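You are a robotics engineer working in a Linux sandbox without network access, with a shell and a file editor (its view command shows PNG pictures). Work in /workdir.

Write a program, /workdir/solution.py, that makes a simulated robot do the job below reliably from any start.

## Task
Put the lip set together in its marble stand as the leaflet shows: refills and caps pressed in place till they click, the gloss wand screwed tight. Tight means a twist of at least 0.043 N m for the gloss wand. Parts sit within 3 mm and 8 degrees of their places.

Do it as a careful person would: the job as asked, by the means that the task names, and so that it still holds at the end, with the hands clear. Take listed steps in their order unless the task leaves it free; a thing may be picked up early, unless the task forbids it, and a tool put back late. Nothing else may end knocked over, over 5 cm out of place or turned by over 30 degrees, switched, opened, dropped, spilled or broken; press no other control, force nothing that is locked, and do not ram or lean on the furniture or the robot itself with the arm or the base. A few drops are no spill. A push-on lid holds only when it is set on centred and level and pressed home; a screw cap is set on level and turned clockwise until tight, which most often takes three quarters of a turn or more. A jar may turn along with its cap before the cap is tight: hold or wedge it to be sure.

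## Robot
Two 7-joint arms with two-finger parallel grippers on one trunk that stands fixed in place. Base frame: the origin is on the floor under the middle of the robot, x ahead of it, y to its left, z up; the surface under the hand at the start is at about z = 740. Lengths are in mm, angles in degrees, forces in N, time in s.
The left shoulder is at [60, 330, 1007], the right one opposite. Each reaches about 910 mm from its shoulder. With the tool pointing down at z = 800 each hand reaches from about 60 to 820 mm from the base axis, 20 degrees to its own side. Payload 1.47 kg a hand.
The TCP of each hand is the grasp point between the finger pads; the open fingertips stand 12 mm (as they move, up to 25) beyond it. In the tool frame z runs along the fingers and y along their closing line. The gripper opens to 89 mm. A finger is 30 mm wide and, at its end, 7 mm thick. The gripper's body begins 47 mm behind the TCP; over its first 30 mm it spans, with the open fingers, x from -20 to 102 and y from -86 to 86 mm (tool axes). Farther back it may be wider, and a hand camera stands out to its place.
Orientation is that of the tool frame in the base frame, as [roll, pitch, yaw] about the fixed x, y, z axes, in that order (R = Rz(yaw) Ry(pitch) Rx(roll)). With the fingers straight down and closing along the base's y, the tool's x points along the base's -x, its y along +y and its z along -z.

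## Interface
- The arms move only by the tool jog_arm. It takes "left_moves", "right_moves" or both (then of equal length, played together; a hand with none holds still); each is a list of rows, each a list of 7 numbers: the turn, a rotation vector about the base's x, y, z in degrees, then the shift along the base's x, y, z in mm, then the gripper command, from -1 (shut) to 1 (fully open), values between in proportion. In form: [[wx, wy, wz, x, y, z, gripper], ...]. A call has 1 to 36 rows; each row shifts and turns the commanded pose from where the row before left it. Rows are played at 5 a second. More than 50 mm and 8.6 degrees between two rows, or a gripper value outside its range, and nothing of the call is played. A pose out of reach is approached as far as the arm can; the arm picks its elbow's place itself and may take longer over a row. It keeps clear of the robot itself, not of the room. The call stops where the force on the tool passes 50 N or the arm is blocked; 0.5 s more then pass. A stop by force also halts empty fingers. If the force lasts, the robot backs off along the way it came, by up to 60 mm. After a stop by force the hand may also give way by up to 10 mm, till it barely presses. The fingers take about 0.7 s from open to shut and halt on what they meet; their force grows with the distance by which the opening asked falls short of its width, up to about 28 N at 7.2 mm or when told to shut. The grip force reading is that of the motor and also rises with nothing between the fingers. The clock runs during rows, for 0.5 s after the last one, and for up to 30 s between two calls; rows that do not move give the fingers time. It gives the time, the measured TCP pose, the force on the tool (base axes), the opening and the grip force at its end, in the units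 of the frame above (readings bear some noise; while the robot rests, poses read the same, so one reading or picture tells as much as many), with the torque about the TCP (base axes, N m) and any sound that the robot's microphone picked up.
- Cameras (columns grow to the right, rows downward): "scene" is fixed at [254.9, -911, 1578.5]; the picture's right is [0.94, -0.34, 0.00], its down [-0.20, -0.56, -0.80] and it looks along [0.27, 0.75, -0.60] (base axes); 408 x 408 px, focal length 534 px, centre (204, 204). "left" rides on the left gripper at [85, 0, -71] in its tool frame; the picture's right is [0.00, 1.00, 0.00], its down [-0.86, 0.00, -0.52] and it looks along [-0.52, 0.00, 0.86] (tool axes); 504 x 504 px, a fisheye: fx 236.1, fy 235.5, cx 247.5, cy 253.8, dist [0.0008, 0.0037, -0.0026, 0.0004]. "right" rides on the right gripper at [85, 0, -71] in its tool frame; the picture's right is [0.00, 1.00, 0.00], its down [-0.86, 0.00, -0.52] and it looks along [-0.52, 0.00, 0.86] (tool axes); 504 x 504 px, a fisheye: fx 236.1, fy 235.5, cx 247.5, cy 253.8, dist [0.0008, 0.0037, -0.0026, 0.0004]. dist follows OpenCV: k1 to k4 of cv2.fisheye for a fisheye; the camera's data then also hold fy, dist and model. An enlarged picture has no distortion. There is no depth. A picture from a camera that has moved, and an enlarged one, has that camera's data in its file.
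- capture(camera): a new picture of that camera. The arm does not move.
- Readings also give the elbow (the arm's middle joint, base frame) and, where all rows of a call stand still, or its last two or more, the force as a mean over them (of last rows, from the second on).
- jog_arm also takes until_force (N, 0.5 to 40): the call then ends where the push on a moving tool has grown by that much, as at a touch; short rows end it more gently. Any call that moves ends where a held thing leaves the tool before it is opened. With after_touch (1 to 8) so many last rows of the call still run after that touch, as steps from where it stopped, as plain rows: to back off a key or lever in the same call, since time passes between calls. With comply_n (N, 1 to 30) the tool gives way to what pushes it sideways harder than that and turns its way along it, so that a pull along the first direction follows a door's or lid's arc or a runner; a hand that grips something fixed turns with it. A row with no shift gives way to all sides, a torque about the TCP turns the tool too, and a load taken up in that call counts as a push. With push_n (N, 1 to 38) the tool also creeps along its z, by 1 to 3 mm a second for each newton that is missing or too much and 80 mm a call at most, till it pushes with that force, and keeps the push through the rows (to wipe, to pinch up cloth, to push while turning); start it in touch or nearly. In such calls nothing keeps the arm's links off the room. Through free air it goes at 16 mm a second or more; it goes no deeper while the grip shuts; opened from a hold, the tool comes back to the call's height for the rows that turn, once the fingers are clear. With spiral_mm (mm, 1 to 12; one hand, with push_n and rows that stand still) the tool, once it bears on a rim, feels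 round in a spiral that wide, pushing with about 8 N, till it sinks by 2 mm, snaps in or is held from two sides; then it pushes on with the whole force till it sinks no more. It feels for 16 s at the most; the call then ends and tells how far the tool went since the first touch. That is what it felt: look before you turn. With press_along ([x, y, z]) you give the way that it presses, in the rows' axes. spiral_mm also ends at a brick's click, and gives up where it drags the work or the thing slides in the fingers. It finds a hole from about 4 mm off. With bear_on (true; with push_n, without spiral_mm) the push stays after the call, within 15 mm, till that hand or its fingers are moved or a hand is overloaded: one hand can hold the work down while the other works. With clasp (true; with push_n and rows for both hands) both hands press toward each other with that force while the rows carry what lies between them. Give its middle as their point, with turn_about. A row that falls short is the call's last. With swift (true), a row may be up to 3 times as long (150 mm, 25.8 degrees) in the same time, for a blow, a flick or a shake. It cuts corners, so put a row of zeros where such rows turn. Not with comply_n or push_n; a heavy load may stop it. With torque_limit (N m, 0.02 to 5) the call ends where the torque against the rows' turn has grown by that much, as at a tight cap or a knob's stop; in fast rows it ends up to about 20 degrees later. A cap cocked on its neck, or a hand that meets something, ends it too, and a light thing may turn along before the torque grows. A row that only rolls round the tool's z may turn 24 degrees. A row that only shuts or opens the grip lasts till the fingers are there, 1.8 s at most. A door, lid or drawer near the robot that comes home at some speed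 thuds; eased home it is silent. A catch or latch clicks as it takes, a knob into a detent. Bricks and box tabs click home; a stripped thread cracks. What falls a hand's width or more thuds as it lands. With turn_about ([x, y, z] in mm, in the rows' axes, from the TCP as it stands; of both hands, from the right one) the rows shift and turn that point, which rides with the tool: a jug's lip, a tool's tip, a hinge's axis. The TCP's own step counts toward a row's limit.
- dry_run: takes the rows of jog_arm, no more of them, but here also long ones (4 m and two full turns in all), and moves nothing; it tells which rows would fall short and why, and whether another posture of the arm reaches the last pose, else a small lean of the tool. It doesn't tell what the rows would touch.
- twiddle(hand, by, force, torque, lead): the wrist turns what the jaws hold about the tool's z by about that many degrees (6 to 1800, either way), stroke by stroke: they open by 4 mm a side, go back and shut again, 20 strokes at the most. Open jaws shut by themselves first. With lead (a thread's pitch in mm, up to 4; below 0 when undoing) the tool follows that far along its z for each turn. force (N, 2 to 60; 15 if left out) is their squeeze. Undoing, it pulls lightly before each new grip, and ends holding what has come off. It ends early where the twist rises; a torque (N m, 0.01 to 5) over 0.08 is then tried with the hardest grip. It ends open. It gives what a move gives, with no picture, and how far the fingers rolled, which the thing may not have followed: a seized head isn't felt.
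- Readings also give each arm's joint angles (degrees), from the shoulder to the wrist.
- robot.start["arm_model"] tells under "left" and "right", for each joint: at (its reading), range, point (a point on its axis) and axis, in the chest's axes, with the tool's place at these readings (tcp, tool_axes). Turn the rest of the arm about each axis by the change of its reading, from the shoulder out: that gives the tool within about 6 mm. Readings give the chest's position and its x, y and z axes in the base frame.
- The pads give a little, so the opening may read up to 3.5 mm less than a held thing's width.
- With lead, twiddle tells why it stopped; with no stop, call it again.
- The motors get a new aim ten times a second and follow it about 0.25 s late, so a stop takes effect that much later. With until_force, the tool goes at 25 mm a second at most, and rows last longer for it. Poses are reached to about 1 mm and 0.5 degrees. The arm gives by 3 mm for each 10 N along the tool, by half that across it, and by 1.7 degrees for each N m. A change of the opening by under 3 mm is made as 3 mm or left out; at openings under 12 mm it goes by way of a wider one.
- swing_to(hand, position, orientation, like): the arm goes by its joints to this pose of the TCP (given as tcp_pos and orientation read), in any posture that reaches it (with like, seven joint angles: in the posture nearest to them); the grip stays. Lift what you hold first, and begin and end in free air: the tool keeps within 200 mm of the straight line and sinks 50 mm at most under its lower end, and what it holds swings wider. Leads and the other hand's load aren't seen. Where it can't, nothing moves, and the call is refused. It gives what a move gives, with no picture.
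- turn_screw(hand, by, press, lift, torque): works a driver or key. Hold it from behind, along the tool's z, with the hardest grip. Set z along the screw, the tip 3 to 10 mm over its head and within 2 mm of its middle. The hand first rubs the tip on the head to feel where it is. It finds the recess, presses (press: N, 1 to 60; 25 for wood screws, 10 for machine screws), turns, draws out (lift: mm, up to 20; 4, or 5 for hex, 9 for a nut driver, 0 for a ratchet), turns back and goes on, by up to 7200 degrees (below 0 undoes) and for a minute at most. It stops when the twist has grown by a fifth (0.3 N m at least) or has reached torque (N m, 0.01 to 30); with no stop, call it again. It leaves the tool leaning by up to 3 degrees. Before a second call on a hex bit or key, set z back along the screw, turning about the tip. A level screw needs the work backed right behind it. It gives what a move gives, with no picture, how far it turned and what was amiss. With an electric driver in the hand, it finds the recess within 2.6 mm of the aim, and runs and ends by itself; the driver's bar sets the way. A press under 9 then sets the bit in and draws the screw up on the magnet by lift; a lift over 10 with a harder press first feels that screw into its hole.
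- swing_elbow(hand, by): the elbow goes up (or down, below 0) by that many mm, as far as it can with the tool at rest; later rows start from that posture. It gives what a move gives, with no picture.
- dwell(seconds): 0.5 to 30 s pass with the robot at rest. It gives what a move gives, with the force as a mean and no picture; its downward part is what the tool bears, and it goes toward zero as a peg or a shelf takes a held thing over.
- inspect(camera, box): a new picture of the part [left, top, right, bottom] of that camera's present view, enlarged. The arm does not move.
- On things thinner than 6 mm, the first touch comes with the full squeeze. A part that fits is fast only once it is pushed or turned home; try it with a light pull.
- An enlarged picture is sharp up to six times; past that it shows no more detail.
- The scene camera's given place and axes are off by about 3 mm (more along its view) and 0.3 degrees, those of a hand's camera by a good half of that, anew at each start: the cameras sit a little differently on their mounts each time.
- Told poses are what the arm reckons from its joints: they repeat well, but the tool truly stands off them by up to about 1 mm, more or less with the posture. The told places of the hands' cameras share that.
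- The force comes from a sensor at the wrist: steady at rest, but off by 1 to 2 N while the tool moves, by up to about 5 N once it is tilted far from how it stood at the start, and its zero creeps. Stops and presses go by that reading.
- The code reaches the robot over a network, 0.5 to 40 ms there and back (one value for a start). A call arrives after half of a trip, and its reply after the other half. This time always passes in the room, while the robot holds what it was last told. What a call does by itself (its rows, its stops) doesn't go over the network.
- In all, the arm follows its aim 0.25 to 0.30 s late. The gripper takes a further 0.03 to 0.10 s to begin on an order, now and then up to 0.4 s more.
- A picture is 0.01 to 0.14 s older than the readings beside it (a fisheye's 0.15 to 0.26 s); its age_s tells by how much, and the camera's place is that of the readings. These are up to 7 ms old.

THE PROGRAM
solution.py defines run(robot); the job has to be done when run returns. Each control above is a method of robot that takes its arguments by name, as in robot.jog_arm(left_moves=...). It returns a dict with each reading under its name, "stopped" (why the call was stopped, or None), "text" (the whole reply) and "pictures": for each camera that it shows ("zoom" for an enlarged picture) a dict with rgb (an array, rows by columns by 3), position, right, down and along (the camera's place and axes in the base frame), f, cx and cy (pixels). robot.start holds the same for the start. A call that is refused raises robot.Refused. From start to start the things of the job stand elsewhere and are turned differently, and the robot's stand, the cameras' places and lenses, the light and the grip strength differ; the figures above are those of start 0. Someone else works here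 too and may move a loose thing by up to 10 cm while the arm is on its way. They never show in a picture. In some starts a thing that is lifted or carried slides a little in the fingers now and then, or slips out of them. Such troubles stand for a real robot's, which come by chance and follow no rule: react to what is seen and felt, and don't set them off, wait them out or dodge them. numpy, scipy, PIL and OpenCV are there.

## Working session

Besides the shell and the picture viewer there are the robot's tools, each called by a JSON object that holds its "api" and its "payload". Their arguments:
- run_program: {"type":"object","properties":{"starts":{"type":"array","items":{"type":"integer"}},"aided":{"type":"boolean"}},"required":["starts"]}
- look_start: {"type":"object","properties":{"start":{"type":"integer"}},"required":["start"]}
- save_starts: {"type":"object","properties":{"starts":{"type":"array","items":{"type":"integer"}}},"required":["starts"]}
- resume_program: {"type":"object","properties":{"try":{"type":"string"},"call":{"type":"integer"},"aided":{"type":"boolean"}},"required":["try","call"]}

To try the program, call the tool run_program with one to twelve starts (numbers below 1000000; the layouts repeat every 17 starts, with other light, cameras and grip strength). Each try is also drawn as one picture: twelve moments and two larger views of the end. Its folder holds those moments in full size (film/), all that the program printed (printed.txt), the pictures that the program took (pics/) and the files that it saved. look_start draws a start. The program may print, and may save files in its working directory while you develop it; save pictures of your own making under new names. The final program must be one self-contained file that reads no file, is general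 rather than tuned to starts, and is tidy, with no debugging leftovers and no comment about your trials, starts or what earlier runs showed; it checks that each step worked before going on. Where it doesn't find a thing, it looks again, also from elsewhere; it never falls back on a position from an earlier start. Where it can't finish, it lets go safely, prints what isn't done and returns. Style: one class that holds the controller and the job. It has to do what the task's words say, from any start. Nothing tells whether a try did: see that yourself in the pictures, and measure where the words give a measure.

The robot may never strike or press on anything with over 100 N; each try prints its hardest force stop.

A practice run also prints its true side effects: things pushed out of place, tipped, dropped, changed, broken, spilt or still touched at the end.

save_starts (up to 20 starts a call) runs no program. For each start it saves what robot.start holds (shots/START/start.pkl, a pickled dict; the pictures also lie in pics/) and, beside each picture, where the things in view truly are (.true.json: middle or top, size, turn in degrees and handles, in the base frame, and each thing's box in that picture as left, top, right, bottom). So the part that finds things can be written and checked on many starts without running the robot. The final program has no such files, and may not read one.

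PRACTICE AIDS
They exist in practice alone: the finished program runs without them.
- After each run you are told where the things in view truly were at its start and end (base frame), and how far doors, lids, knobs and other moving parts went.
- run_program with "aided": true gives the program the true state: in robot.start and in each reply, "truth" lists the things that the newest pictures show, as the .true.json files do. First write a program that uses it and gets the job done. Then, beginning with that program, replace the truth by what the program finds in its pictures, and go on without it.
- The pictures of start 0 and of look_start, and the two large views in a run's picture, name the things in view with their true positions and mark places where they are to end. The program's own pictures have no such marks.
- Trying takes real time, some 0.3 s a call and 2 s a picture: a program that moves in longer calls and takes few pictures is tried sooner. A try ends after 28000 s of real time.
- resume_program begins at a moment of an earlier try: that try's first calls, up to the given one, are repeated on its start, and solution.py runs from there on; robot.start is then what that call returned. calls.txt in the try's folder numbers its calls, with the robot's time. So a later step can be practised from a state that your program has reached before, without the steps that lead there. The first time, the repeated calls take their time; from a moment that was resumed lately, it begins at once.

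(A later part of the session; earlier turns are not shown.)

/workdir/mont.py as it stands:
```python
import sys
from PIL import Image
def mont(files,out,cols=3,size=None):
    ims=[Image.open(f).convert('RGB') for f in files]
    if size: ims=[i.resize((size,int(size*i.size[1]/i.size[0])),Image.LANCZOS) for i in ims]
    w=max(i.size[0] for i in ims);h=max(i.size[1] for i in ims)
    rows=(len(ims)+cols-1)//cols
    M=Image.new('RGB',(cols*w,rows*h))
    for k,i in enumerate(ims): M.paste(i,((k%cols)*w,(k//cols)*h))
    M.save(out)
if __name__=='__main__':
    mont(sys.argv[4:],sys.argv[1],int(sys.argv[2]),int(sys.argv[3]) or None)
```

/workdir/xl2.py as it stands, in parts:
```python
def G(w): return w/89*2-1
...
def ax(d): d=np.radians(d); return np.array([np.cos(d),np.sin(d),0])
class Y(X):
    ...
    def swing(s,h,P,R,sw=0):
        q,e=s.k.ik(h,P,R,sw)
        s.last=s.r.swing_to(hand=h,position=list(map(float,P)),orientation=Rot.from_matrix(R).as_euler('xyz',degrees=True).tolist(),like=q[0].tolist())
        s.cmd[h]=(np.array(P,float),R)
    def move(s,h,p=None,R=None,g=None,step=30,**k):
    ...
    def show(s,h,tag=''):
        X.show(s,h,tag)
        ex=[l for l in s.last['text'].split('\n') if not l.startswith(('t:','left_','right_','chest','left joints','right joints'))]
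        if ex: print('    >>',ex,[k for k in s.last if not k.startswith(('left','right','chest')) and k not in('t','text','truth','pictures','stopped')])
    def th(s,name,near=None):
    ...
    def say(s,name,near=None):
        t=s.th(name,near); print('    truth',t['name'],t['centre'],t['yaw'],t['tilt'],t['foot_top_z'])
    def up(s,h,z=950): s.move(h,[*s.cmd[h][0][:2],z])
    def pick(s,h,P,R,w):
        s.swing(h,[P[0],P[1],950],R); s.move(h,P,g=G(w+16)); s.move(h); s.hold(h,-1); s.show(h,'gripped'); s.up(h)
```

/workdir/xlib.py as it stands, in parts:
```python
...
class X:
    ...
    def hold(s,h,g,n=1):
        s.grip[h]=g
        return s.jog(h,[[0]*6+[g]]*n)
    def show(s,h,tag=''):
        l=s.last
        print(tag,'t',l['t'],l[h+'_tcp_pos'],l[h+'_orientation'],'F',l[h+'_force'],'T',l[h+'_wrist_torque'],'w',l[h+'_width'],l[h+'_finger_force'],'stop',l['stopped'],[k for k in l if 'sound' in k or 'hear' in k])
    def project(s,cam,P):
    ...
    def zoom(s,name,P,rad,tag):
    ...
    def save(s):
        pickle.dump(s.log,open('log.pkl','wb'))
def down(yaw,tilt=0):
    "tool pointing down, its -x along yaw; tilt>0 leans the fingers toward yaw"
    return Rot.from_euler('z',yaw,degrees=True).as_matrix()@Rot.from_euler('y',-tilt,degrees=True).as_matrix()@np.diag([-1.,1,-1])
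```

```bash
cd /workdir; d=$(ls -d runs/* | tail -1); echo $d; cut -c1-250 $d/printed.txt | head -70; cd $d; python3 ../../mont.py ../../pics/m.png 4 400 case*.png tube*.png refill*.png
```

```text
runs/008_start7
gripped t 11.3 [616.5, 165.2, 786.2] [-180.0, -0.1, 15.9] F [0.0, 0.2, 0.0] T [-0.05, 0.0, 0.0] w 25.2 27.7 stop None []
hover t 16.4 [454.5, 66.0, 820.3] [-180.0, -0.1, 44.0] F [0.0, 0.4, 0.0] T [-0.07, 0.0, 0.0] w 25.2 27.6 stop None []
    truth lipstick case [454.0, 66.0, 796.0] -136.0 0 [774.0, 818.0]
in t 20.1 [453.9, 66.5, 794.3] [-180.0, -0.1, 44.1] F [0.2, -0.2, 0.0] T [0.02, 0.03, 0.0] w 25.2 27.8 stop stopped in row 14 (left hand): the force on the tool changed by as much as was asked; the commanded pose now lies on the row's line, as far al
    >> ["stopped in row 14 (left hand): the force on the tool changed by as much as was asked; the commanded pose now lies on the row's line, as far along as the tool got"] ['stopped in row 14 (left hand)']
    truth lipstick case [454.0, 66.0, 770.0] -136.0 0 [748.0, 792.0]
open t 21.1 [453.8, 66.5, 794.3] [-180.0, -0.1, 44.1] F [0.2, -0.1, 0.0] T [0.01, 0.03, 0.0] w 34.4 0.1 stop None []
    truth lipstick case [454.0, 66.0, 770.0] -136.0 0 [748.0, 792.0]
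    truth lipstick case [454.0, 66.0, 770.0] -136.0 0 [748.0, 792.0]
gripped t 28.7 [598.5, 277.0, 786.2] [180.0, 0.0, 11.9] F [0.2, 0.0, -0.1] T [-0.01, 0.02, -0.01] w 25.2 27.7 stop None []
hover t 33.2 [592.5, 241.6, 820.4] [179.9, 0.1, 16.2] F [-0.1, 0.1, 0.1] T [-0.02, -0.03, 0.0] w 0.0 15.0 stop None []
    truth lipstick case [454.0, 66.0, 770.0] -136.0 0 [748.0, 792.0]
in t 36.8 [592.5, 241.6, 791.2] [179.9, 0.1, 16.2] F [-0.2, 0.1, -0.1] T [-0.01, -0.02, 0.01] w 0.0 14.5 stop None []
    truth lipstick case [454.0, 66.0, 770.0] -136.0 0 [748.0, 792.0]
open t 38.0 [592.7, 241.5, 792.1] [179.9, 0.1, 16.2] F [0.0, 0.0, 0.0] T [0.0, -0.01, 0.01] w 34.8 0.0 stop None []
    truth lipstick case [454.0, 66.0, 770.0] -136.0 0 [748.0, 792.0]
    truth lipstick case [454.0, 66.0, 770.0] -136.0 0 [748.0, 792.0]
gripped t 49.9 [679.3, -128.1, 799.3] [179.8, 0.0, 24.0] F [0.4, 0.0, 0.1] T [-0.01, 0.05, 0.0] w 18.0 27.4 stop None []
hover t 54.6 [551.7, -21.4, 834.3] [179.8, -0.3, 41.0] F [0.0, -0.1, -0.1] T [0.02, 0.01, 0.01] w 0.0 21.4 stop None []
    truth lip gloss tube [568.0, -23.0, 774.0] 44.0 19 [740.0, 807.0]
in t 56.6 [552.0, -21.2, 829.5] [179.7, -0.6, 41.0] F [-0.4, -0.2, 0.6] T [0.05, -0.04, 0.0] w 0.0 21.3 stop stopped in row 6 (right hand): the force on the tool changed by as much as was asked; the commanded pose now lies on the row's line, as far a
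    >> ["stopped in row 6 (right hand): the force on the tool changed by as much as was asked; the commanded pose now lies on the row's line, as far along as the tool got"] ['stopped in row 6 (right hand)']
    truth lip gloss tube [569.0, -23.0, 774.0] 44.0 19 [740.0, 807.0]
    truth lip gloss tube [577.0, -31.0, 772.0] 44.0 0 [740.0, 805.0]
gripped t 66.1 [588.2, -257.8, 807.8] [-179.9, -0.1, -22.8] F [-0.1, -0.1, -0.1] T [0.04, -0.01, 0.0] w 14.0 28.1 stop None []
hover t 70.5 [453.7, 66.3, 863.9] [179.9, -0.1, 44.0] F [0.4, -0.2, -0.2] T [0.04, 0.05, 0.01] w 14.0 28.0 stop None []
    truth lipstick refill [454.0, 66.0, 834.0] -46.0 0 [800.0, 868.0]
in 3 t 72.8 [454.3, 66.9, 853.9] [179.9, -0.1, 44.0] F [0.0, -0.1, 0.4] T [0.01, 0.02, 0.01] w 14.0 27.9 stop stopped in row 8 (right hand): the force on the tool changed by as much as was asked; the commanded pose now lies on the row's line, as far 
    >> ["stopped in row 8 (right hand): the force on the tool changed by as much as was asked; the commanded pose now lies on the row's line, as far along as the tool got"] ['stopped in row 8 (right hand)']
    truth lipstick refill [454.0, 67.0, 824.0] -46.0 0 [790.0, 858.0]
in 6 t 74.1 [454.4, 66.9, 853.9] [179.9, -0.1, 44.0] F [-0.2, -0.3, 0.4] T [0.05, 0.02, 0.0] w 14.0 27.9 stop stopped in row 4 (right hand): the force on the tool changed by as much as was asked; the commanded pose now lies on the row's line, as far 
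    >> ["stopped in row 4 (right hand): the force on the tool changed by as much as was asked; the commanded pose now lies on the row's line, as far along as the tool got"] ['stopped in row 4 (right hand)']
    truth lipstick refill [455.0, 67.0, 824.0] -46.0 0 [790.0, 858.0]
in 10 t 75.6 [454.6, 67.1, 853.9] [179.9, -0.1, 44.0] F [-0.1, -0.2, 0.6] T [0.02, 0.06, 0.0] w 14.0 28.1 stop stopped in row 5 (right hand): the force on the tool changed by as much as was asked; the commanded pose now lies on the row's line, as far
    >> ["stopped in row 5 (right hand): the force on the tool changed by as much as was asked; the commanded pose now lies on the row's line, as far along as the tool got"] ['stopped in row 5 (right hand)']
    truth lipstick refill [455.0, 67.0, 824.0] -46.0 0 [790.0, 858.0]
in 15 t 80.7 [454.3, 67.0, 821.4] [179.9, -0.1, 44.0] F [-0.2, -0.6, 1.0] T [0.0, 0.02, 0.0] w 14.0 27.7 stop stopped in row 21 (right hand): the force on the tool changed by as much as was asked; the commanded pose now lies on the row's line, as far
    >> ["stopped in row 21 (right hand): the force on the tool changed by as much as was asked; the commanded pose now lies on the row's line, as far along as the tool got"] ['stopped in row 21 (right hand)']
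    truth lipstick refill [454.0, 67.0, 791.0] -46.0 0 [757.0, 825.0]
in 20 t 82.2 [454.4, 67.1, 821.0] [179.9, -0.2, 44.0] F [-4.4, -4.3, 15.2] T [-0.12, 0.19, 0.0] w 14.0 28.3 stop None []
    truth lipstick refill [455.0, 67.0, 791.0] -46.0 0 [757.0, 825.0]
    truth lipstick refill [454.0, 66.0, 791.0] -46.0 0 [757.0, 825.0]
gripped t 90.8 [605.0, -217.2, 808.8] [-179.9, 0.1, -22.8] F [0.3, -0.2, -0.1] T [0.03, 0.05, 0.01] w 14.0 28.0 stop None []
hover t 94.9 [544.6, -51.4, 865.3] [179.9, 0.1, 20.2] F [0.0, 0.0, 0.2] T [0.01, -0.02, 0.01] w 0.0 22.8 stop None []
    truth lipstick refill [454.0, 66.0, 791.0] -46.0 0 [757.0, 825.0]
in 3 t 100.9 [544.9, -51.4, 812.4] [179.9, 0.1, 20.2] F [0.1, -0.2, 0.2] T [0.04, 0.02, 0.0] w 0.0 23.1 stop None []
    truth lipstick refill [454.0, 66.0, 791.0] -46.0 0 [757.0, 825.0]
in 6 t 101.7 [545.0, -51.4, 812.5] [179.9, 0.0, 20.2] F [0.1, -0.2, -0.1] T [0.04, 0.03, 0.01] w 0.0 22.7 stop None []
    truth lipstick refill [454.0, 66.0, 791.0] -46.0 0 [757.0, 825.0]
in 10 t 102.4 [545.0, -51.4, 812.5] [179.9, 0.0, 20.2] F [0.2, -0.1, 0.0] T [0.02, 0.04, 0.01] w 0.0 23.0 stop None []
    truth lipstick refill [454.0, 66.0, 791.0] -46.0 0 [757.0, 825.0]
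in 15 t 103.2 [545.0, -51.4, 812.5] [179.9, 0.0, 20.2] F [0.2, -0.4, 0.3] T [0.06, 0.03, 0.0] w 0.0 22.7 stop None []
    truth lipstick refill [454.0, 66.0, 791.0] -46.0 0 [757.0, 825.0]
in 20 t 104.0 [545.0, -51.4, 812.5] [179.9, 0.0, 20.2] F [0.3, -0.4, -0.1] T [0.07, 0.05, 0.01] w 0.0 22.7 stop None []
    truth lipstick refill [454.0, 66.0, 791.0] -46.0 0 [757.0, 825.0]
    truth lipstick refill [454.0, 66.0, 791.0] -46.0 0 [757.0, 825.0]
```

View /workdir/runs/008_start7/film.png

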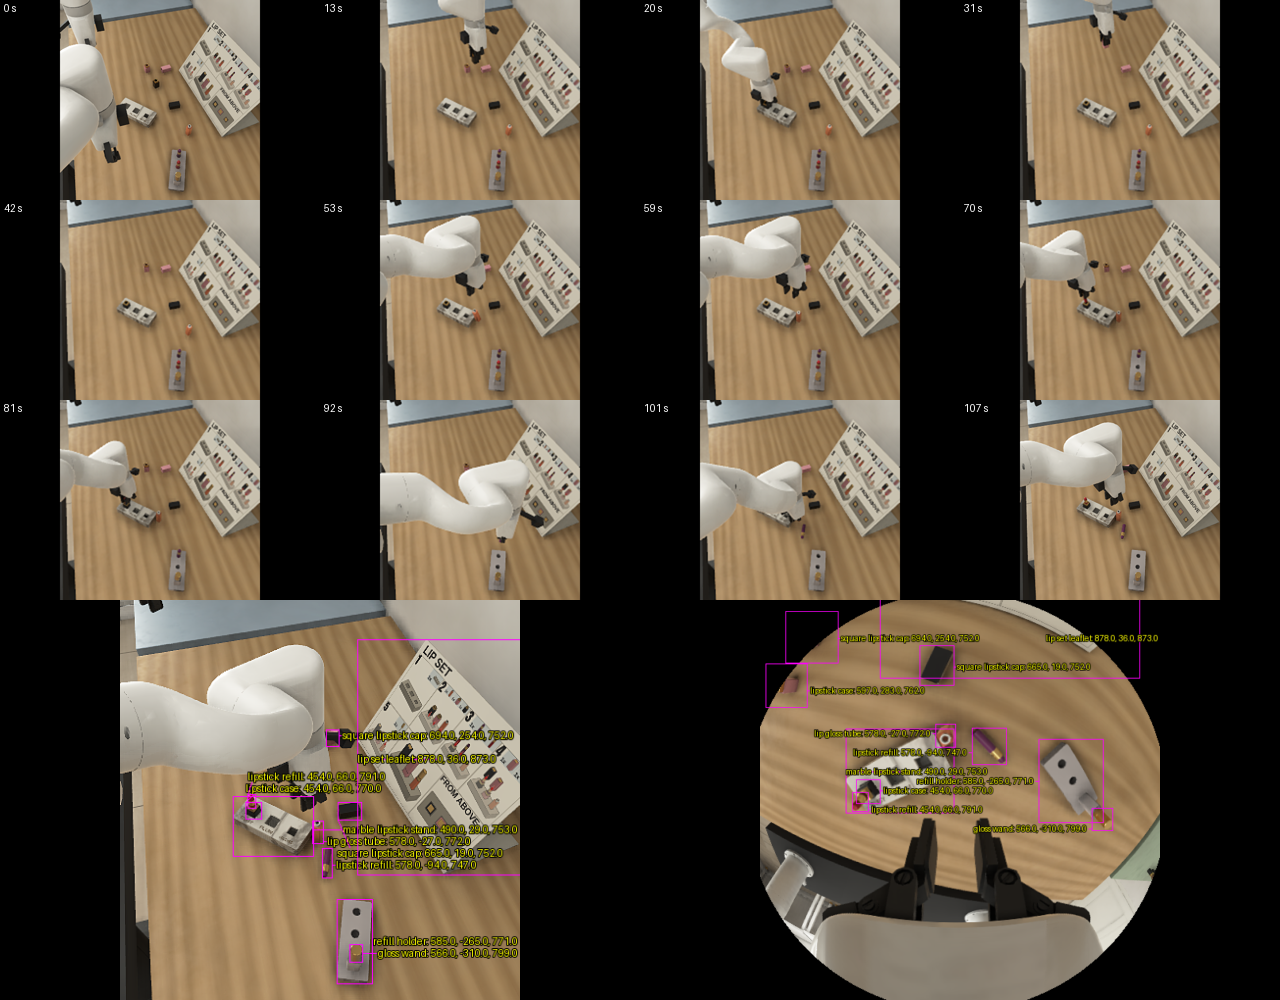

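```bash
cd /workdir; sed -n 1,45p runs/008_start7/calls.txt | tr '\n' ';'
```

```text
1 3.4 s swing_to;2 7.6 s swing_to;3 9.4 s jog_arm;4 10.1 s jog_arm;5 11.3 s jog_arm;6 13.1 s jog_arm;7 14.8 s swing_to;8 16.4 s jog_arm;9 16.4 s inspect;10 20.1 s jog_arm;11 21.1 s jog_arm;12 22.9 s jog_arm;13 22.9 s inspect;14 25.2 s swing_to;15 27.0 s jog_arm;16 27.8 s jog_arm;17 28.7 s jog_arm;18 30.5 s jog_arm;19 31.7 s swing_to;20 33.2 s jog_arm;21 33.2 s inspect;22 36.8 s jog_arm;23 38.0 s jog_arm;24 39.8 s jog_arm;25 39.8 s inspect;26 42.4 s swing_to;27 45.4 s swing_to;28 48.0 s jog_arm;29 48.7 s jog_arm;30 49.9 s jog_arm;31 51.8 s jog_arm;32 53.3 s swing_to;33 54.6 s jog_arm;34 54.7 s inspect;35 56.6 s jog_arm;36 57.8 s jog_arm;37 59.4 s jog_arm;38 61.7 s swing_to;39 64.1 s jog_arm;40 64.9 s jog_arm;41 66.1 s jog_arm;42 67.7 s jog_arm;43 69.2 s swing_to;44 70.5 s jog_arm;45 70.5 s inspect;
```

```bash
cd /workdir; python3 - <<'E'
s=open('xl2.py').read()
s=s.replace("if ex: print('    >>',ex,[k for k in s.last if not k.startswith(('left','right','chest')) and k not in('t','text','truth','pictures','stopped')])","ex=[l for l in ex if not l.startswith('stopped')]\n        if ex: print('    >>',ex,[k for k in s.last if not k.startswith(('left','right','chest','stopped')) and k not in('t','text','truth','pictures','stopped')])")
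open('xl2.py','w').write(s)
s=open('xlib.py').read()
s=s.replace("'stop',l['stopped'],[k for k in l if 'sound' in k or 'hear' in k])","'stop',(l['stopped'] or '')[:90])")
open('xlib.py','w').write(s)
E
cat xlib.py kin.py xl2.py > solution.py; cat >> solution.py <<'E'
def run(robot):
    x=Y(robot); S=np.array([490,29,0.]); a=ax(-46)
    x.swing('right',[330,-520,1050],down(150))
    h='left'
    def carry(h,T,R):
        x.move(h,T+[0,0,950],R,step=20); x.show(h,'carried'); return x.last[h+'_width']>5
    for C,yaw,off in [([617,165],-164+0,-52),([599,277],12+180,0)]:
        x.pick(h,np.array([*C,762+24.]),down(yaw),25)
        T=S+a*off; R=down(-46+270)
        if not carry(h,T,R): continue
        x.move(h,T+[0,0,766+46+8]); x.show(h,'hover'); x.say('case',T)
        x.move(h,T+[0,0,766+24+2],step=2,until_force=8); x.show(h,'in'); x.say('case',T)
        x.hold(h,G(35)); x.up(h);x.say('case',T)
    x.swing('left',[330,520,1050],down(210)); h='right'
    x.pick(h,np.array([679,-128,775+24.]),down(24+180),18)
    T=S+a*52; R=down(-46+270)
    if carry(h,T,R):
        x.move(h,T+[0,0,766+59+8]); x.show(h,'hover'); x.say('tube',T)
        x.move(h,T+[0,0,795],step=2,until_force=8); x.show(h,'in'); x.say('tube',T)
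        x.hold(h,G(30)); x.up(h); x.say('tube',T)
    for C,off in [([588,-258],-52),([605,-217],0)]:
        x.pick(h,np.array([*C,784+24.]),down(-113+270),14)
        T=S+a*off
        if not carry(h,T,R): continue
        x.move(h,T+[0,0,794+64+6]); x.show(h,'hover'); x.say('refill',T)
        x.move(h,T+[0,0,824],step=2,until_force=15); x.show(h,'in'); x.say('refill',T)
        for i in range(8):
            x.move(h,x.cmd[h][0]+[0,0,-1.5]); x.show(h,'press'); x.say('refill',T)
            if 'click' in x.last['text'] or x.last[h+'_force'][2]>30: break
        x.zoom(h,T+[0,0,800],45,f'refill{off}_in')
        x.hold(h,G(26)); x.up(h); x.say('refill',T)
    x.save()
E
```

```text
(no output)
```

{"api": "run_program", "payload": {"starts": [7,24,41], "aided": true}}

```text
start 7: the program ran to its end; ended at 118 s after 70 calls; force stops 0; side effects: none; picture: runs/009_start7/film.png
truly, at the start (base frame, mm): marble lipstick stand middle [490.0, 29.0, 753.0], turned -46.0 degrees; lipstick case middle [617.0, 165.0, 762.0], turned -164.0 degrees; lipstick case middle [599.0, 277.0, 762.0], turned 12.0 degrees; lip gloss tube middle [679.0, -128.0, 772.0], turned 24.0 degrees; lipstick refill middle [588.0, -258.0, 778.0], turned -113.0 degrees; square lipstick cap middle [665.0, 19.0, 752.0], turned 176.0 degrees; lipstick refill middle [605.0, -217.0, 778.0], turned -113.0 degrees; square lipstick cap middle [694.0, 254.0, 752.0], turned -174.0 degrees; gloss wand middle [567.0, -310.0, 799.0], turned -113.0 degrees; refill holder middle [585.0, -265.0, 771.0], turned -113.0 degrees
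truly, at the end (base frame, mm): marble lipstick stand middle [490.0, 29.0, 753.0], turned -46.0 degrees; lipstick case middle [454.0, 66.0, 770.0], turned -136.0 degrees; lipstick case middle [490.0, 29.0, 770.0], turned 44.0 degrees; lip gloss tube middle [526.0, -9.0, 780.0], turned 44.0 degrees; lipstick refill middle [454.0, 67.0, 791.0], turned -35.0 degrees; square lipstick cap middle [665.0, 19.0, 752.0], turned 176.0 degrees; lipstick refill middle [491.0, 29.0, 791.0], turned -37.0 degrees; square lipstick cap middle [694.0, 254.0, 752.0], turned -174.0 degrees; gloss wand middle [566.0, -310.0, 799.0], turned -112.0 degrees; refill holder middle [585.0, -265.0, 771.0], turned -112.0 degrees; lip set leaflet middle [878.0, 36.0, 873.0], turned -83.0 degrees
T [-0.15, 0.17, 0.01] w 13.6 28.3 stop 
    truth lipstick refill [454.0, 67.0, 791.0] -35.0 0 [757.0, 825.0]
press t 87.6 [454.3, 67.2, 821.1] [180.0, -0.2, 44.0] F [-1.8, -2.7, 14.2] T [-0.11, 0.19, 0.01] w 13.6 27.8 stop 
    truth lipstick refill [454.0, 67.0, 791.0] -35.0 0 [757.0, 824.0]
    truth lipstick refill [454.0, 67.0, 791.0] -35.0 0 [757.0, 825.0]
gripped t 97.5 [605.0, -217.5, 808.2] [-180.0, 0.1, -23.0] F [0.3, -0.4, -0.2] T [0.05, 0.06, 0.0] w 14.0 27.8 stop 
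carried t 102.4 [490.5, 29.2, 949.7] [-180.0, 0.2, 44.1] F [0.4, 0.0, -0.2] T [0.02, 0.05, 0.0] w 14.0 27.8 stop 
hover t 103.6 [490.1, 29.2, 863.8] [-180.0, 0.1, 44.1] F [0.5, 0.1, -0.2] T [-0.02, 0.07, 0.0] w 14.0 28.1 stop 
    truth lipstick refill [490.0, 29.0, 833.0] -37.0 0 [800.0, 867.0]
in t 108.2 [490.4, 29.7, 823.7] [-180.0, 0.1, 44.0] F [0.2, -0.3, 0.1] T [0.05, 0.02, 0.0] w 14.0 27.7 stop 
    truth lipstick refill [490.0, 29.0, 793.0] -37.0 0 [760.0, 827.0]
press t 109.0 [490.5, 29.5, 822.6] [-180.0, 0.2, 44.1] F [0.2, -0.3, -0.2] T [0.06, 0.03, 0.01] w 14.0 27.8 stop 
    truth lipstick refill [490.0, 29.0, 792.0] -37.0 0 [758.0, 826.0]
press t 109.8 [490.5, 29.9, 821.5] [-180.0, 0.1, 44.1] F [0.0, -0.4, 2.1] T [0.0, 0.07, 0.01] w 14.0 27.8 stop 
    truth lipstick refill [490.0, 29.0, 791.0] -37.0 0 [757.0, 825.0]
press t 110.5 [490.5, 29.7, 821.5] [-180.0, 0.0, 44.1] F [0.4, 0.3, 3.4] T [0.07, 0.08, 0.01] w 14.0 27.8 stop 
    truth lipstick refill [490.0, 29.0, 791.0] -37.0 0 [757.0, 825.0]
press t 111.3 [490.8, 30.0, 821.3] [179.9, 0.2, 44.1] F [-1.6, -1.8, 7.5] T [-0.08, 0.17, 0.01] w 14.0 27.7 stop 
    truth lipstick refill [491.0, 29.0, 791.0] -37.0 0 [757.0, 825.0]
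press t 112.1 [490.8, 29.9, 821.3] [-180.0, 0.1, 44.1] F [-1.9, -1.4, 9.0] T [-0.07, 0.14, 0.02] w 14.0 27.4 stop 
    truth lipstick refill [491.0, 29.0, 791.0] -37.0 0 [757.0, 825.0]
press t 112.9 [490.9, 29.9, 821.2] [-180.0, 0.1, 44.1] F [-2.6, -2.2, 10.6] T [-0.05, 0.18, 0.02] w 14.0 27.6 stop 
    truth lipstick refill [491.0, 29.0, 791.0] -37.0 0 [757.0, 825.0]
press t 113.7 [490.8, 30.0, 821.2] [179.9, 0.1, 44.1] F [-2.6, -3.3, 13.7] T [-0.08, 0.19, 0.0] w 14.0 28.3 stop 
    truth lipstick refill [491.0, 29.0, 791.0] -37.0 0 [757.0, 825.0]
press t 114.5 [491.0, 30.1, 821.1] [179.9, 0.1, 44.1] F [-4.7, -3.9, 15.8] T [-0.14, 0.23, 0.02] w 14.0 27.4 stop 
    truth lipstick refill [491.0, 30.0, 791.0] -37.0 0 [757.0, 825.0]
    truth lipstick refill [491.0, 29.0, 791.0] -37.0 0 [757.0, 825.0]

start 24: the program ran to its end; ended at 107 s after 66 calls; force stops 0; side effects: none; picture: runs/009_start24/film.png
truly, at the start (base frame, mm): marble lipstick stand middle [490.0, 29.0, 753.0], turned -46.0 degrees; lipstick case middle [617.0, 165.0, 762.0], turned -164.0 degrees; lipstick case middle [599.0, 277.0, 762.0], turned 12.0 degrees; lip gloss tube middle [679.0, -128.0, 772.0], turned 24.0 degrees; lipstick refill middle [588.0, -258.0, 778.0], turned -113.0 degrees; square lipstick cap middle [665.0, 19.0, 752.0], turned 176.0 degrees; lipstick refill middle [605.0, -217.0, 778.0], turned -113.0 degrees; square lipstick cap middle [694.0, 254.0, 752.0], turned -174.0 degrees; gloss wand middle [567.0, -310.0, 799.0], turned -113.0 degrees; refill holder middle [585.0, -265.0, 771.0], turned -113.0 degrees
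truly, at the end (base frame, mm): marble lipstick stand middle [490.0, 29.0, 753.0], turned -46.0 degrees; lipstick case middle [534.0, 174.0, 762.0], turned -164.0 degrees; lipstick case middle [490.0, 29.0, 770.0], turned 44.0 degrees; lip gloss tube middle [527.0, -8.0, 780.0], turned 44.0 degrees; lipstick refill middle [453.0, 66.0, 782.0], turned -46.0 degrees; square lipstick cap middle [665.0, 19.0, 752.0], turned 176.0 degrees; lipstick refill middle [491.0, 29.0, 791.0], turned -45.0 degrees; square lipstick cap middle [694.0, 254.0, 752.0], turned -174.0 degrees; gloss wand middle [566.0, -310.0, 799.0], turned -112.0 degrees; refill holder middle [584.0, -265.0, 771.0], turned -112.0 degrees; lip set leaflet middle [878.0, 36.0, 873.0], turned -83.0 degrees
, -0.03, 0.0] w 14.1 28.0 stop 
    truth lipstick refill [453.0, 66.0, 784.0] -46.0 0 [750.0, 817.0]
press t 78.6 [453.0, 66.1, 811.9] [-180.0, 0.0, 43.9] F [-0.2, 0.1, 0.5] T [-0.03, -0.01, 0.0] w 14.1 28.0 stop 
    truth lipstick refill [453.0, 66.0, 782.0] -46.0 0 [748.0, 816.0]
    truth lipstick refill [453.0, 66.0, 782.0] -46.0 0 [748.0, 815.0]
gripped t 87.4 [605.2, -217.0, 808.1] [-179.9, 0.2, -22.9] F [-0.2, 0.1, -0.1] T [-0.01, -0.03, 0.01] w 14.1 28.2 stop 
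carried t 92.5 [490.4, 29.5, 950.5] [-179.9, 0.0, 44.1] F [0.1, -0.2, -0.2] T [0.02, 0.02, 0.0] w 14.1 28.2 stop 
hover t 93.6 [490.0, 29.9, 864.3] [180.0, -0.1, 44.1] F [-0.2, 0.1, 0.1] T [-0.01, -0.02, 0.0] w 14.1 28.2 stop 
    truth lipstick refill [490.0, 29.0, 834.0] -45.0 0 [800.0, 867.0]
in t 98.1 [490.3, 29.5, 824.1] [-179.9, 0.0, 44.1] F [-0.3, 0.4, -0.2] T [-0.06, -0.04, 0.0] w 14.1 27.8 stop 
    truth lipstick refill [490.0, 29.0, 793.0] -45.0 0 [760.0, 827.0]
press t 98.9 [490.2, 29.8, 822.5] [-179.9, 0.0, 44.1] F [-0.1, 0.1, 0.0] T [-0.02, -0.01, 0.0] w 14.1 27.6 stop 
    truth lipstick refill [490.0, 29.0, 792.0] -45.0 0 [758.0, 826.0]
press t 99.6 [490.2, 29.5, 821.9] [-179.9, 0.0, 44.1] F [0.0, 0.0, 0.5] T [0.01, 0.01, 0.0] w 14.1 27.5 stop 
    truth lipstick refill [490.0, 29.0, 791.0] -45.0 0 [757.0, 825.0]
press t 100.4 [490.5, 29.7, 821.7] [180.0, -0.1, 44.1] F [-0.6, -0.3, 3.4] T [-0.07, 0.04, 0.0] w 14.1 28.1 stop 
    truth lipstick refill [490.0, 29.0, 791.0] -45.0 0 [757.0, 825.0]
press t 101.1 [490.6, 29.6, 821.7] [-179.9, -0.1, 44.1] F [-0.8, -0.3, 4.8] T [-0.01, 0.07, 0.0] w 14.1 28.1 stop 
    truth lipstick refill [490.0, 29.0, 791.0] -45.0 0 [757.0, 825.0]
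press t 101.8 [490.7, 29.7, 821.6] [-179.9, -0.1, 44.1] F [-2.2, -1.4, 8.2] T [-0.06, 0.12, 0.01] w 14.1 28.1 stop 
    truth lipstick refill [490.0, 29.0, 791.0] -45.0 0 [757.0, 825.0]
press t 102.6 [490.9, 30.1, 821.7] [-179.9, 0.0, 44.1] F [-3.0, -2.0, 10.0] T [-0.12, 0.17, 0.01] w 14.1 27.7 stop 
    truth lipstick refill [491.0, 29.0, 791.0] -45.0 0 [757.0, 825.0]
press t 103.3 [491.0, 30.1, 821.6] [-179.9, 0.0, 44.1] F [-4.3, -3.4, 13.5] T [-0.14, 0.22, 0.01] w 14.1 27.6 stop 
    truth lipstick refill [491.0, 29.0, 791.0] -45.0 0 [757.0, 825.0]
press t 104.1 [491.2, 30.2, 821.6] [-179.9, -0.1, 44.1] F [-5.4, -4.1, 15.4] T [-0.17, 0.22, 0.01] w 14.1 28.1 stop 
    truth lipstick refill [491.0, 30.0, 791.0] -45.0 0 [757.0, 825.0]
    truth lipstick refill [491.0, 29.0, 791.0] -45.0 0 [757.0, 825.0]

start 41: the program ran to its end; ended at 100 s after 66 calls; force stops 0; side effects: none; picture: runs/009_start41/film.png
truly, at the start (base frame, mm): marble lipstick stand middle [490.0, 29.0, 753.0], turned -46.0 degrees; lipstick case middle [617.0, 165.0, 762.0], turned -164.0 degrees; lipstick case middle [599.0, 277.0, 762.0], turned 12.0 degrees; lip gloss tube middle [679.0, -128.0, 772.0], turned 24.0 degrees; lipstick refill middle [588.0, -258.0, 778.0], turned -113.0 degrees; square lipstick cap middle [665.0, 19.0, 752.0], turned 176.0 degrees; lipstick refill middle [605.0, -217.0, 778.0], turned -113.0 degrees; square lipstick cap middle [694.0, 254.0, 752.0], turned -174.0 degrees; gloss wand middle [567.0, -310.0, 799.0], turned -113.0 degrees; refill holder middle [585.0, -265.0, 771.0], turned -113.0 degrees
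truly, at the end (base frame, mm): marble lipstick stand middle [490.0, 29.0, 753.0], turned -46.0 degrees; lipstick case middle [453.0, 66.0, 770.0], turned -136.0 degrees; lipstick case middle [490.0, 29.0, 770.0], turned 44.0 degrees; lip gloss tube middle [583.0, -38.0, 761.0], turned 36.0 degrees; lipstick refill middle [453.0, 66.0, 791.0], turned -36.0 degrees; square lipstick cap middle [665.0, 19.0, 752.0], turned 176.0 degrees; lipstick refill middle [490.0, 29.0, 791.0], turned -34.0 degrees; square lipstick cap middle [694.0, 254.0, 752.0], turned -174.0 degrees; gloss wand middle [567.0, -310.0, 799.0], turned -113.0 degrees; refill holder middle [585.0, -265.0, 771.0], turned -113.0 degrees; lip set leaflet middle [878.0, 36.0, 873.0], turned -83.0 degrees
1 [780.0, 848.0]
press t 74.0 [453.3, 66.0, 842.0] [179.9, 0.1, 44.1] F [-0.2, 0.0, -0.6] T [-0.02, -0.02, 0.01] w 14.0 24.1 stop 
    truth lipstick refill [453.0, 67.0, 812.0] -45.0 1 [778.0, 846.0]
    truth lipstick refill [453.0, 66.0, 791.0] -36.0 0 [757.0, 825.0]
gripped t 82.6 [605.6, -216.9, 808.8] [180.0, 0.1, -23.0] F [-0.5, 0.2, -0.1] T [-0.05, -0.06, 0.01] w 14.0 24.2 stop 
carried t 87.5 [490.1, 29.4, 950.8] [179.9, 0.0, 44.3] F [0.0, 0.1, -0.3] T [0.0, -0.01, 0.0] w 14.0 24.0 stop 
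hover t 88.8 [490.1, 29.7, 864.3] [179.9, 0.0, 44.2] F [-0.2, 0.3, -0.2] T [-0.05, -0.02, 0.0] w 14.0 23.8 stop 
    truth lipstick refill [490.0, 30.0, 833.0] -29.0 0 [799.0, 867.0]
in t 91.6 [491.0, 30.2, 855.2] [179.8, -0.3, 44.2] F [-0.2, 0.0, 0.5] T [-0.05, -0.03, 0.01] w 14.0 24.0 stop stopped in row 11 (right hand): the force on the tool changed by as much as was asked; the
    truth lipstick refill [491.0, 31.0, 824.0] -29.0 2 [790.0, 858.0]
press t 92.3 [490.5, 29.1, 852.7] [179.9, -0.2, 44.2] F [-0.1, 0.0, -0.4] T [-0.01, -0.03, 0.0] w 14.0 23.6 stop 
    truth lipstick refill [490.0, 30.0, 822.0] -29.0 2 [788.0, 856.0]
press t 93.1 [490.7, 29.0, 851.9] [179.8, -0.3, 44.2] F [0.0, 0.0, -0.3] T [-0.02, -0.03, 0.0] w 14.0 23.9 stop 
    truth lipstick refill [490.0, 30.0, 821.0] -29.0 2 [787.0, 855.0]
press t 93.8 [490.7, 29.2, 850.3] [179.8, -0.3, 44.2] F [0.1, 0.1, -0.4] T [-0.04, -0.01, 0.0] w 14.0 23.6 stop 
    truth lipstick refill [490.0, 30.0, 820.0] -29.0 2 [786.0, 854.0]
press t 94.6 [490.5, 28.9, 849.4] [179.8, -0.3, 44.2] F [-0.1, 0.0, -0.4] T [0.01, -0.04, -0.01] w 14.0 24.1 stop 
    truth lipstick refill [490.0, 29.0, 819.0] -29.0 2 [785.0, 853.0]
press t 95.3 [490.5, 28.9, 847.2] [179.8, -0.3, 44.2] F [-0.2, 0.1, -0.4] T [-0.02, -0.04, 0.0] w 14.0 23.7 stop 
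    truth lipstick refill [490.0, 29.0, 816.0] -29.0 2 [782.0, 850.0]
press t 96.1 [490.6, 29.0, 846.1] [179.8, -0.3, 44.2] F [-0.2, 0.2, -0.2] T [-0.03, -0.04, -0.01] w 14.0 23.7 stop 
    truth lipstick refill [490.0, 29.0, 815.0] -29.0 2 [781.0, 849.0]
press t 96.8 [490.7, 29.1, 844.1] [179.9, -0.3, 44.2] F [0.1, 0.1, -0.5] T [-0.02, -0.01, -0.02] w 14.0 24.1 stop 
    truth lipstick refill [490.0, 30.0, 813.0] -29.0 2 [779.0, 847.0]
press t 97.5 [490.6, 28.9, 842.8] [179.8, -0.3, 44.2] F [-0.1, 0.1, -0.4] T [-0.04, -0.01, 0.0] w 14.0 23.7 stop 
    truth lipstick refill [490.0, 29.0, 812.0] -29.0 2 [778.0, 846.0]
    truth lipstick refill [490.0, 29.0, 791.0] -34.0 0 [757.0, 825.0]
```

```bash
cd /workdir; for s in 7 24 41; do echo == $s; grep -v '^press' runs/009_start$s/printed.txt | uniq | cut -c1-140 | head -34; done; grep -h '>>' runs/009*/printed.txt
```

```text
== 7
gripped t 11.3 [616.5, 165.2, 786.2] [-180.0, -0.1, 15.9] F [0.0, 0.2, 0.0] T [-0.05, 0.0, 0.0] w 25.2 27.7 stop 
carried t 15.7 [454.1, 66.1, 950.1] [179.9, -0.2, 43.7] F [0.5, -0.2, -0.1] T [0.02, 0.07, 0.01] w 25.2 28.0 stop 
hover t 17.3 [454.6, 66.1, 820.0] [-180.0, -0.2, 44.2] F [-0.3, -0.1, -0.5] T [0.02, -0.04, 0.0] w 25.2 27.6 stop 
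    truth lipstick case [454.0, 66.0, 796.0] -136.0 0 [774.0, 818.0]
in t 20.6 [453.9, 66.0, 794.1] [-180.0, -0.1, 44.2] F [-2.0, 0.8, 4.2] T [0.09, 0.03, 0.01] w 25.2 27.9 stop 
    truth lipstick case [454.0, 66.0, 770.0] -136.0 0 [748.0, 792.0]
gripped t 29.3 [599.1, 276.9, 786.6] [-179.9, -0.2, 11.8] F [-0.1, -0.4, 0.5] T [0.05, -0.04, 0.0] w 25.2 28.4 stop 
carried t 34.5 [489.7, 29.1, 950.0] [179.9, 0.0, 43.9] F [0.0, -0.1, -0.9] T [0.02, 0.0, 0.0] w 24.8 27.6 stop 
hover t 36.1 [489.7, 29.0, 819.5] [180.0, 0.0, 43.9] F [0.3, 0.0, -0.2] T [0.01, 0.06, 0.0] w 24.8 27.8 stop 
    truth lipstick case [489.0, 29.0, 792.0] 44.0 0 [770.0, 815.0]
in t 39.7 [490.2, 29.1, 797.0] [180.0, 0.0, 43.9] F [-0.1, 0.2, 0.5] T [0.02, 0.02, 0.01] w 24.8 28.2 stop stopped in row 14 (left hand): th
    truth lipstick case [490.0, 29.0, 770.0] 44.0 0 [748.0, 792.0]
gripped t 52.4 [679.3, -127.8, 799.1] [-179.9, -0.1, 23.9] F [-0.1, -0.3, 0.2] T [0.05, -0.01, 0.01] w 18.0 27.8 stop 
carried t 56.7 [526.0, -8.7, 950.7] [179.9, 0.0, 43.7] F [0.2, -0.1, -0.2] T [0.03, 0.03, 0.0] w 18.0 27.7 stop 
hover t 58.1 [526.0, -7.9, 833.4] [179.9, 0.0, 44.2] F [-0.2, 0.1, -0.3] T [0.0, -0.01, -0.01] w 18.0 28.1 stop 
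    truth lip gloss tube [526.0, -9.0, 807.0] 45.0 0 [774.0, 839.0]
in t 62.0 [526.7, -7.6, 807.3] [179.9, 0.0, 44.2] F [-0.1, -0.2, 0.0] T [0.06, -0.03, 0.02] w 18.0 27.7 stop stopped in row 17 (right hand):
    truth lip gloss tube [526.0, -8.0, 781.0] 45.0 0 [748.0, 813.0]
    truth lip gloss tube [526.0, -9.0, 780.0] 44.0 0 [748.0, 813.0]
gripped t 69.8 [588.4, -258.0, 807.9] [-179.8, 0.0, -23.3] F [-0.2, -0.1, -0.1] T [0.0, -0.03, 0.01] w 14.0 27.9 stop 
carried t 75.6 [453.0, 65.5, 949.8] [-179.9, 0.0, 44.0] F [-0.3, -0.3, -0.3] T [0.06, -0.04, 0.01] w 13.6 28.0 stop 
hover t 76.8 [453.1, 66.8, 864.6] [180.0, -0.1, 44.0] F [0.1, 0.0, -0.5] T [0.01, 0.02, -0.01] w 13.6 27.8 stop 
    truth lipstick refill [453.0, 66.0, 834.0] -35.0 0 [801.0, 868.0]
in t 81.3 [453.0, 66.3, 824.3] [180.0, 0.0, 44.0] F [0.3, -0.2, -0.4] T [0.05, 0.05, 0.0] w 13.6 28.5 stop 
    truth lipstick refill [453.0, 66.0, 794.0] -35.0 0 [760.0, 828.0]
    truth lipstick refill [453.0, 66.0, 792.0] -35.0 0 [758.0, 825.0]
    truth lipstick refill [453.0, 66.0, 791.0] -35.0 0 [757.0, 825.0]
    truth lipstick refill [454.0, 66.0, 791.0] -35.0 0 [757.0, 825.0]
    truth lipstick refill [454.0, 67.0, 791.0] -35.0 0 [757.0, 825.0]
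    truth lipstick refill [454.0, 67.0, 791.0] -35.0 0 [757.0, 824.0]
    truth lipstick refill [454.0, 67.0, 791.0] -35.0 0 [757.0, 825.0]
gripped t 97.5 [605.0, -217.5, 808.2] [-180.0, 0.1, -23.0] F [0.3, -0.4, -0.2] T [0.05, 0.06, 0.0] w 14.0 27.8 stop 
carried t 102.4 [490.5, 29.2, 949.7] [-180.0, 0.2, 44.1] F [0.4, 0.0, -0.2] T [0.02, 0.05, 0.0] w 14.0 27.8 stop 
hover t 103.6 [490.1, 29.2, 863.8] [-180.0, 0.1, 44.1] F [0.5, 0.1, -0.2] T [-0.02, 0.07, 0.0] w 14.0 28.1 stop 
== 24
gripped t 11.7 [616.9, 164.9, 786.3] [179.9, -0.1, 15.9] F [0.3, 0.0, 0.2] T [-0.01, 0.04, 0.0] w 0.0 15.6 stop 
carried t 16.1 [453.8, 66.9, 949.9] [179.9, -0.3, 44.2] F [0.2, 0.2, 0.2] T [-0.04, 0.02, 0.0] w 0.0 15.3 stop 
gripped t 21.8 [598.7, 276.9, 786.2] [180.0, -0.2, 11.9] F [0.4, 0.0, 0.7] T [-0.02, 0.04, 0.0] w 25.2 27.2 stop 
carried t 26.9 [489.2, 29.1, 950.3] [180.0, 0.1, 43.9] F [0.1, 0.4, -0.1] T [-0.07, 0.01, 0.0] w 25.2 27.8 stop 
hover t 28.4 [489.5, 29.1, 820.3] [180.0, 0.1, 43.9] F [0.4, 0.2, -0.2] T [-0.04, 0.05, 0.0] w 25.2 27.8 stop 
    truth lipstick case [490.0, 29.0, 796.0] 44.0 0 [774.0, 818.0]
in t 31.8 [489.7, 29.0, 794.4] [-179.9, 0.1, 43.9] F [-1.1, 0.7, 3.7] T [0.06, 0.07, 0.02] w 25.2 27.8 stop 
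    truth lipstick case [490.0, 29.0, 770.0] 44.0 0 [748.0, 792.0]
gripped t 42.9 [678.5, -127.8, 799.4] [-180.0, 0.0, 24.0] F [-0.2, -0.1, 0.0] T [0.02, -0.02, 0.0] w 18.1 28.4 stop 
carried t 47.3 [525.8, -7.8, 949.9] [-179.9, -0.2, 44.0] F [-0.2, -0.3, -0.5] T [0.05, -0.03, 0.0] w 18.1 27.7 stop 
hover t 48.7 [526.2, -8.2, 833.1] [-179.9, -0.2, 43.9] F [-0.1, -0.3, -0.4] T [0.05, -0.02, 0.02] w 18.1 27.8 stop 
    truth lip gloss tube [526.0, -8.0, 806.0] 44.0 0 [774.0, 839.0]
in t 52.6 [526.3, -8.3, 807.2] [-179.9, -0.2, 43.9] F [-0.4, -0.1, 0.8] T [-0.03, 0.02, 0.01] w 18.1 27.5 stop stopped in row 17 (right hand
    truth lip gloss tube [527.0, -8.0, 780.0] 44.0 0 [748.0, 813.0]
gripped t 61.3 [587.8, -258.0, 808.1] [-179.8, 0.0, -23.1] F [-0.4, -0.3, 0.2] T [0.04, -0.06, 0.0] w 14.1 28.3 stop 
carried t 67.0 [453.2, 66.0, 950.1] [-180.0, 0.1, 43.9] F [0.2, -0.1, -0.6] T [0.0, 0.01, 0.0] w 14.1 28.1 stop 
hover t 68.2 [453.3, 66.1, 863.9] [-180.0, -0.1, 43.9] F [0.1, 0.0, 0.2] T [0.0, 0.01, 0.01] w 14.1 27.7 stop 
    truth lipstick refill [453.0, 66.0, 834.0] -46.0 0 [800.0, 867.0]
in t 72.7 [453.1, 66.6, 823.9] [-180.0, 0.0, 43.9] F [-0.1, 0.0, -0.2] T [0.0, 0.0, 0.01] w 14.1 28.5 stop 
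    truth lipstick refill [454.0, 67.0, 794.0] -46.0 0 [760.0, 827.0]
    truth lipstick refill [454.0, 67.0, 792.0] -46.0 0 [759.0, 826.0]
    truth lipstick refill [454.0, 66.0, 790.0] -46.0 0 [756.0, 824.0]
    truth lipstick refill [454.0, 66.0, 789.0] -46.0 0 [755.0, 823.0]
    truth lipstick refill [453.0, 66.0, 788.0] -46.0 0 [754.0, 822.0]
    truth lipstick refill [453.0, 66.0, 786.0] -46.0 0 [752.0, 819.0]
    truth lipstick refill [453.0, 66.0, 785.0] -46.0 0 [751.0, 818.0]
    truth lipstick refill [453.0, 66.0, 784.0] -46.0 0 [750.0, 817.0]
    truth lipstick refill [453.0, 66.0, 782.0] -46.0 0 [748.0, 816.0]
    truth lipstick refill [453.0, 66.0, 782.0] -46.0 0 [748.0, 815.0]
gripped t 87.4 [605.2, -217.0, 808.1] [-179.9, 0.2, -22.9] F [-0.2, 0.1, -0.1] T [-0.01, -0.03, 0.01] w 14.1 28.2 stop 
carried t 92.5 [490.4, 29.5, 950.5] [-179.9, 0.0, 44.1] F [0.1, -0.2, -0.2] T [0.02, 0.02, 0.0] w 14.1 28.2 stop 
hover t 93.6 [490.0, 29.9, 864.3] [180.0, -0.1, 44.1] F [-0.2, 0.1, 0.1] T [-0.01, -0.02, 0.0] w 14.1 28.2 stop 
    truth lipstick refill [490.0, 29.0, 834.0] -45.0 0 [800.0, 867.0]
in t 98.1 [490.3, 29.5, 824.1] [-179.9, 0.0, 44.1] F [-0.3, 0.4, -0.2] T [-0.06, -0.04, 0.0] w 14.1 27.8 stop 
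== 41
gripped t 11.2 [616.7, 164.9, 786.4] [180.0, -0.1, 16.2] F [-0.2, -0.1, 0.3] T [0.01, -0.04, 0.0] w 24.8 23.9 stop 
carried t 15.4 [453.5, 66.6, 949.6] [-179.8, -0.1, 43.8] F [-0.1, 0.3, -0.2] T [-0.04, -0.02, -0.01] w 24.8 24.1 stop 
hover t 17.0 [454.5, 65.8, 820.7] [-179.9, -0.2, 43.8] F [0.0, -0.1, 0.0] T [0.02, -0.01, 0.01] w 24.8 23.8 stop 
    truth lipstick case [454.0, 65.0, 796.0] -136.0 0 [774.0, 818.0]
in t 20.5 [454.0, 66.2, 794.1] [-179.8, -0.1, 43.8] F [-0.6, 0.3, 0.6] T [-0.06, -0.11, 0.0] w 24.8 23.5 stop stopped in row 14 (left hand):
    truth lipstick case [454.0, 66.0, 770.0] -136.0 0 [748.0, 792.0]
gripped t 28.6 [598.7, 277.2, 786.8] [-179.9, -0.1, 11.9] F [0.2, 0.2, 0.1] T [-0.04, 0.02, 0.0] w 24.8 23.9 stop 
carried t 33.6 [489.7, 29.2, 950.1] [180.0, -0.2, 44.0] F [0.3, 0.3, 0.1] T [-0.05, 0.05, 0.0] w 24.8 23.9 stop 
hover t 35.2 [489.5, 29.0, 820.4] [180.0, -0.2, 43.9] F [0.1, -0.2, -0.1] T [0.01, 0.0, 0.0] w 24.8 24.2 stop 
    truth lipstick case [490.0, 29.0, 796.0] 44.0 0 [774.0, 818.0]
in t 38.5 [490.0, 28.9, 794.7] [-179.9, -0.1, 44.0] F [-1.8, 1.2, 4.9] T [0.04, 0.05, 0.02] w 24.8 23.7 stop 
    truth lipstick case [490.0, 29.0, 770.0] 44.0 0 [748.0, 792.0]
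gripped t 49.7 [678.9, -128.1, 798.6] [-179.9, 0.1, 24.0] F [-0.4, 0.3, 0.0] T [-0.02, -0.05, 0.0] w 17.9 23.6 stop 
carried t 53.4 [570.8, -44.1, 949.6] [179.9, -0.2, 37.8] F [0.0, 0.1, -0.1] T [-0.03, 0.01, 0.0] w 0.0 18.1 stop stopped in row 8 (right han
    >> ['heard: thud'] ['heard']
gripped t 58.3 [587.5, -257.5, 807.8] [-180.0, -0.1, -23.1] F [-0.4, -0.1, 0.0] T [-0.02, -0.04, 0.0] w 14.0 23.7 stop 
carried t 64.0 [453.0, 66.1, 950.4] [179.9, 0.1, 44.1] F [-0.1, -0.1, -0.1] T [0.03, -0.02, 0.0] w 14.0 24.3 stop 
hover t 65.2 [452.6, 66.3, 864.0] [179.9, 0.1, 44.1] F [-0.6, 0.2, -0.5] T [-0.03, -0.08, 0.0] w 14.0 23.7 stop 
    truth lipstick refill [453.0, 68.0, 834.0] -45.0 1 [800.0, 868.0]
in t 67.9 [453.9, 66.5, 854.3] [179.9, 0.2, 44.0] F [-0.2, 0.0, 0.1] T [-0.04, -0.01, 0.0] w 14.0 23.8 stop stopped in row 11 (right hand): 
    truth lipstick refill [454.0, 68.0, 824.0] -45.0 1 [790.0, 858.0]
    truth lipstick refill [453.0, 67.0, 824.0] -45.0 1 [790.0, 858.0]
    truth lipstick refill [453.0, 67.0, 820.0] -45.0 1 [786.0, 854.0]
    truth lipstick refill [453.0, 67.0, 819.0] -45.0 1 [786.0, 853.0]
    truth lipstick refill [453.0, 67.0, 818.0] -45.0 1 [784.0, 852.0]
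    truth lipstick refill [453.0, 67.0, 816.0] -45.0 1 [782.0, 850.0]
    truth lipstick refill [453.0, 67.0, 815.0] -45.0 1 [781.0, 849.0]
    truth lipstick refill [453.0, 67.0, 814.0] -45.0 1 [780.0, 848.0]
    truth lipstick refill [453.0, 67.0, 812.0] -45.0 1 [778.0, 846.0]
    truth lipstick refill [453.0, 66.0, 791.0] -36.0 0 [757.0, 825.0]
gripped t 82.6 [605.6, -216.9, 808.8] [180.0, 0.1, -23.0] F [-0.5, 0.2, -0.1] T [-0.05, -0.06, 0.01] w 14.0 24.2 stop 
carried t 87.5 [490.1, 29.4, 950.8] [179.9, 0.0, 44.3] F [0.0, 0.1, -0.3] T [0.0, -0.01, 0.0] w 14.0 24.0 stop 
hover t 88.8 [490.1, 29.7, 864.3] [179.9, 0.0, 44.2] F [-0.2, 0.3, -0.2] T [-0.05, -0.02, 0.0] w 14.0 23.8 stop 
    truth lipstick refill [490.0, 30.0, 833.0] -29.0 0 [799.0, 867.0]
    >> ['heard: thud'] ['heard']
```

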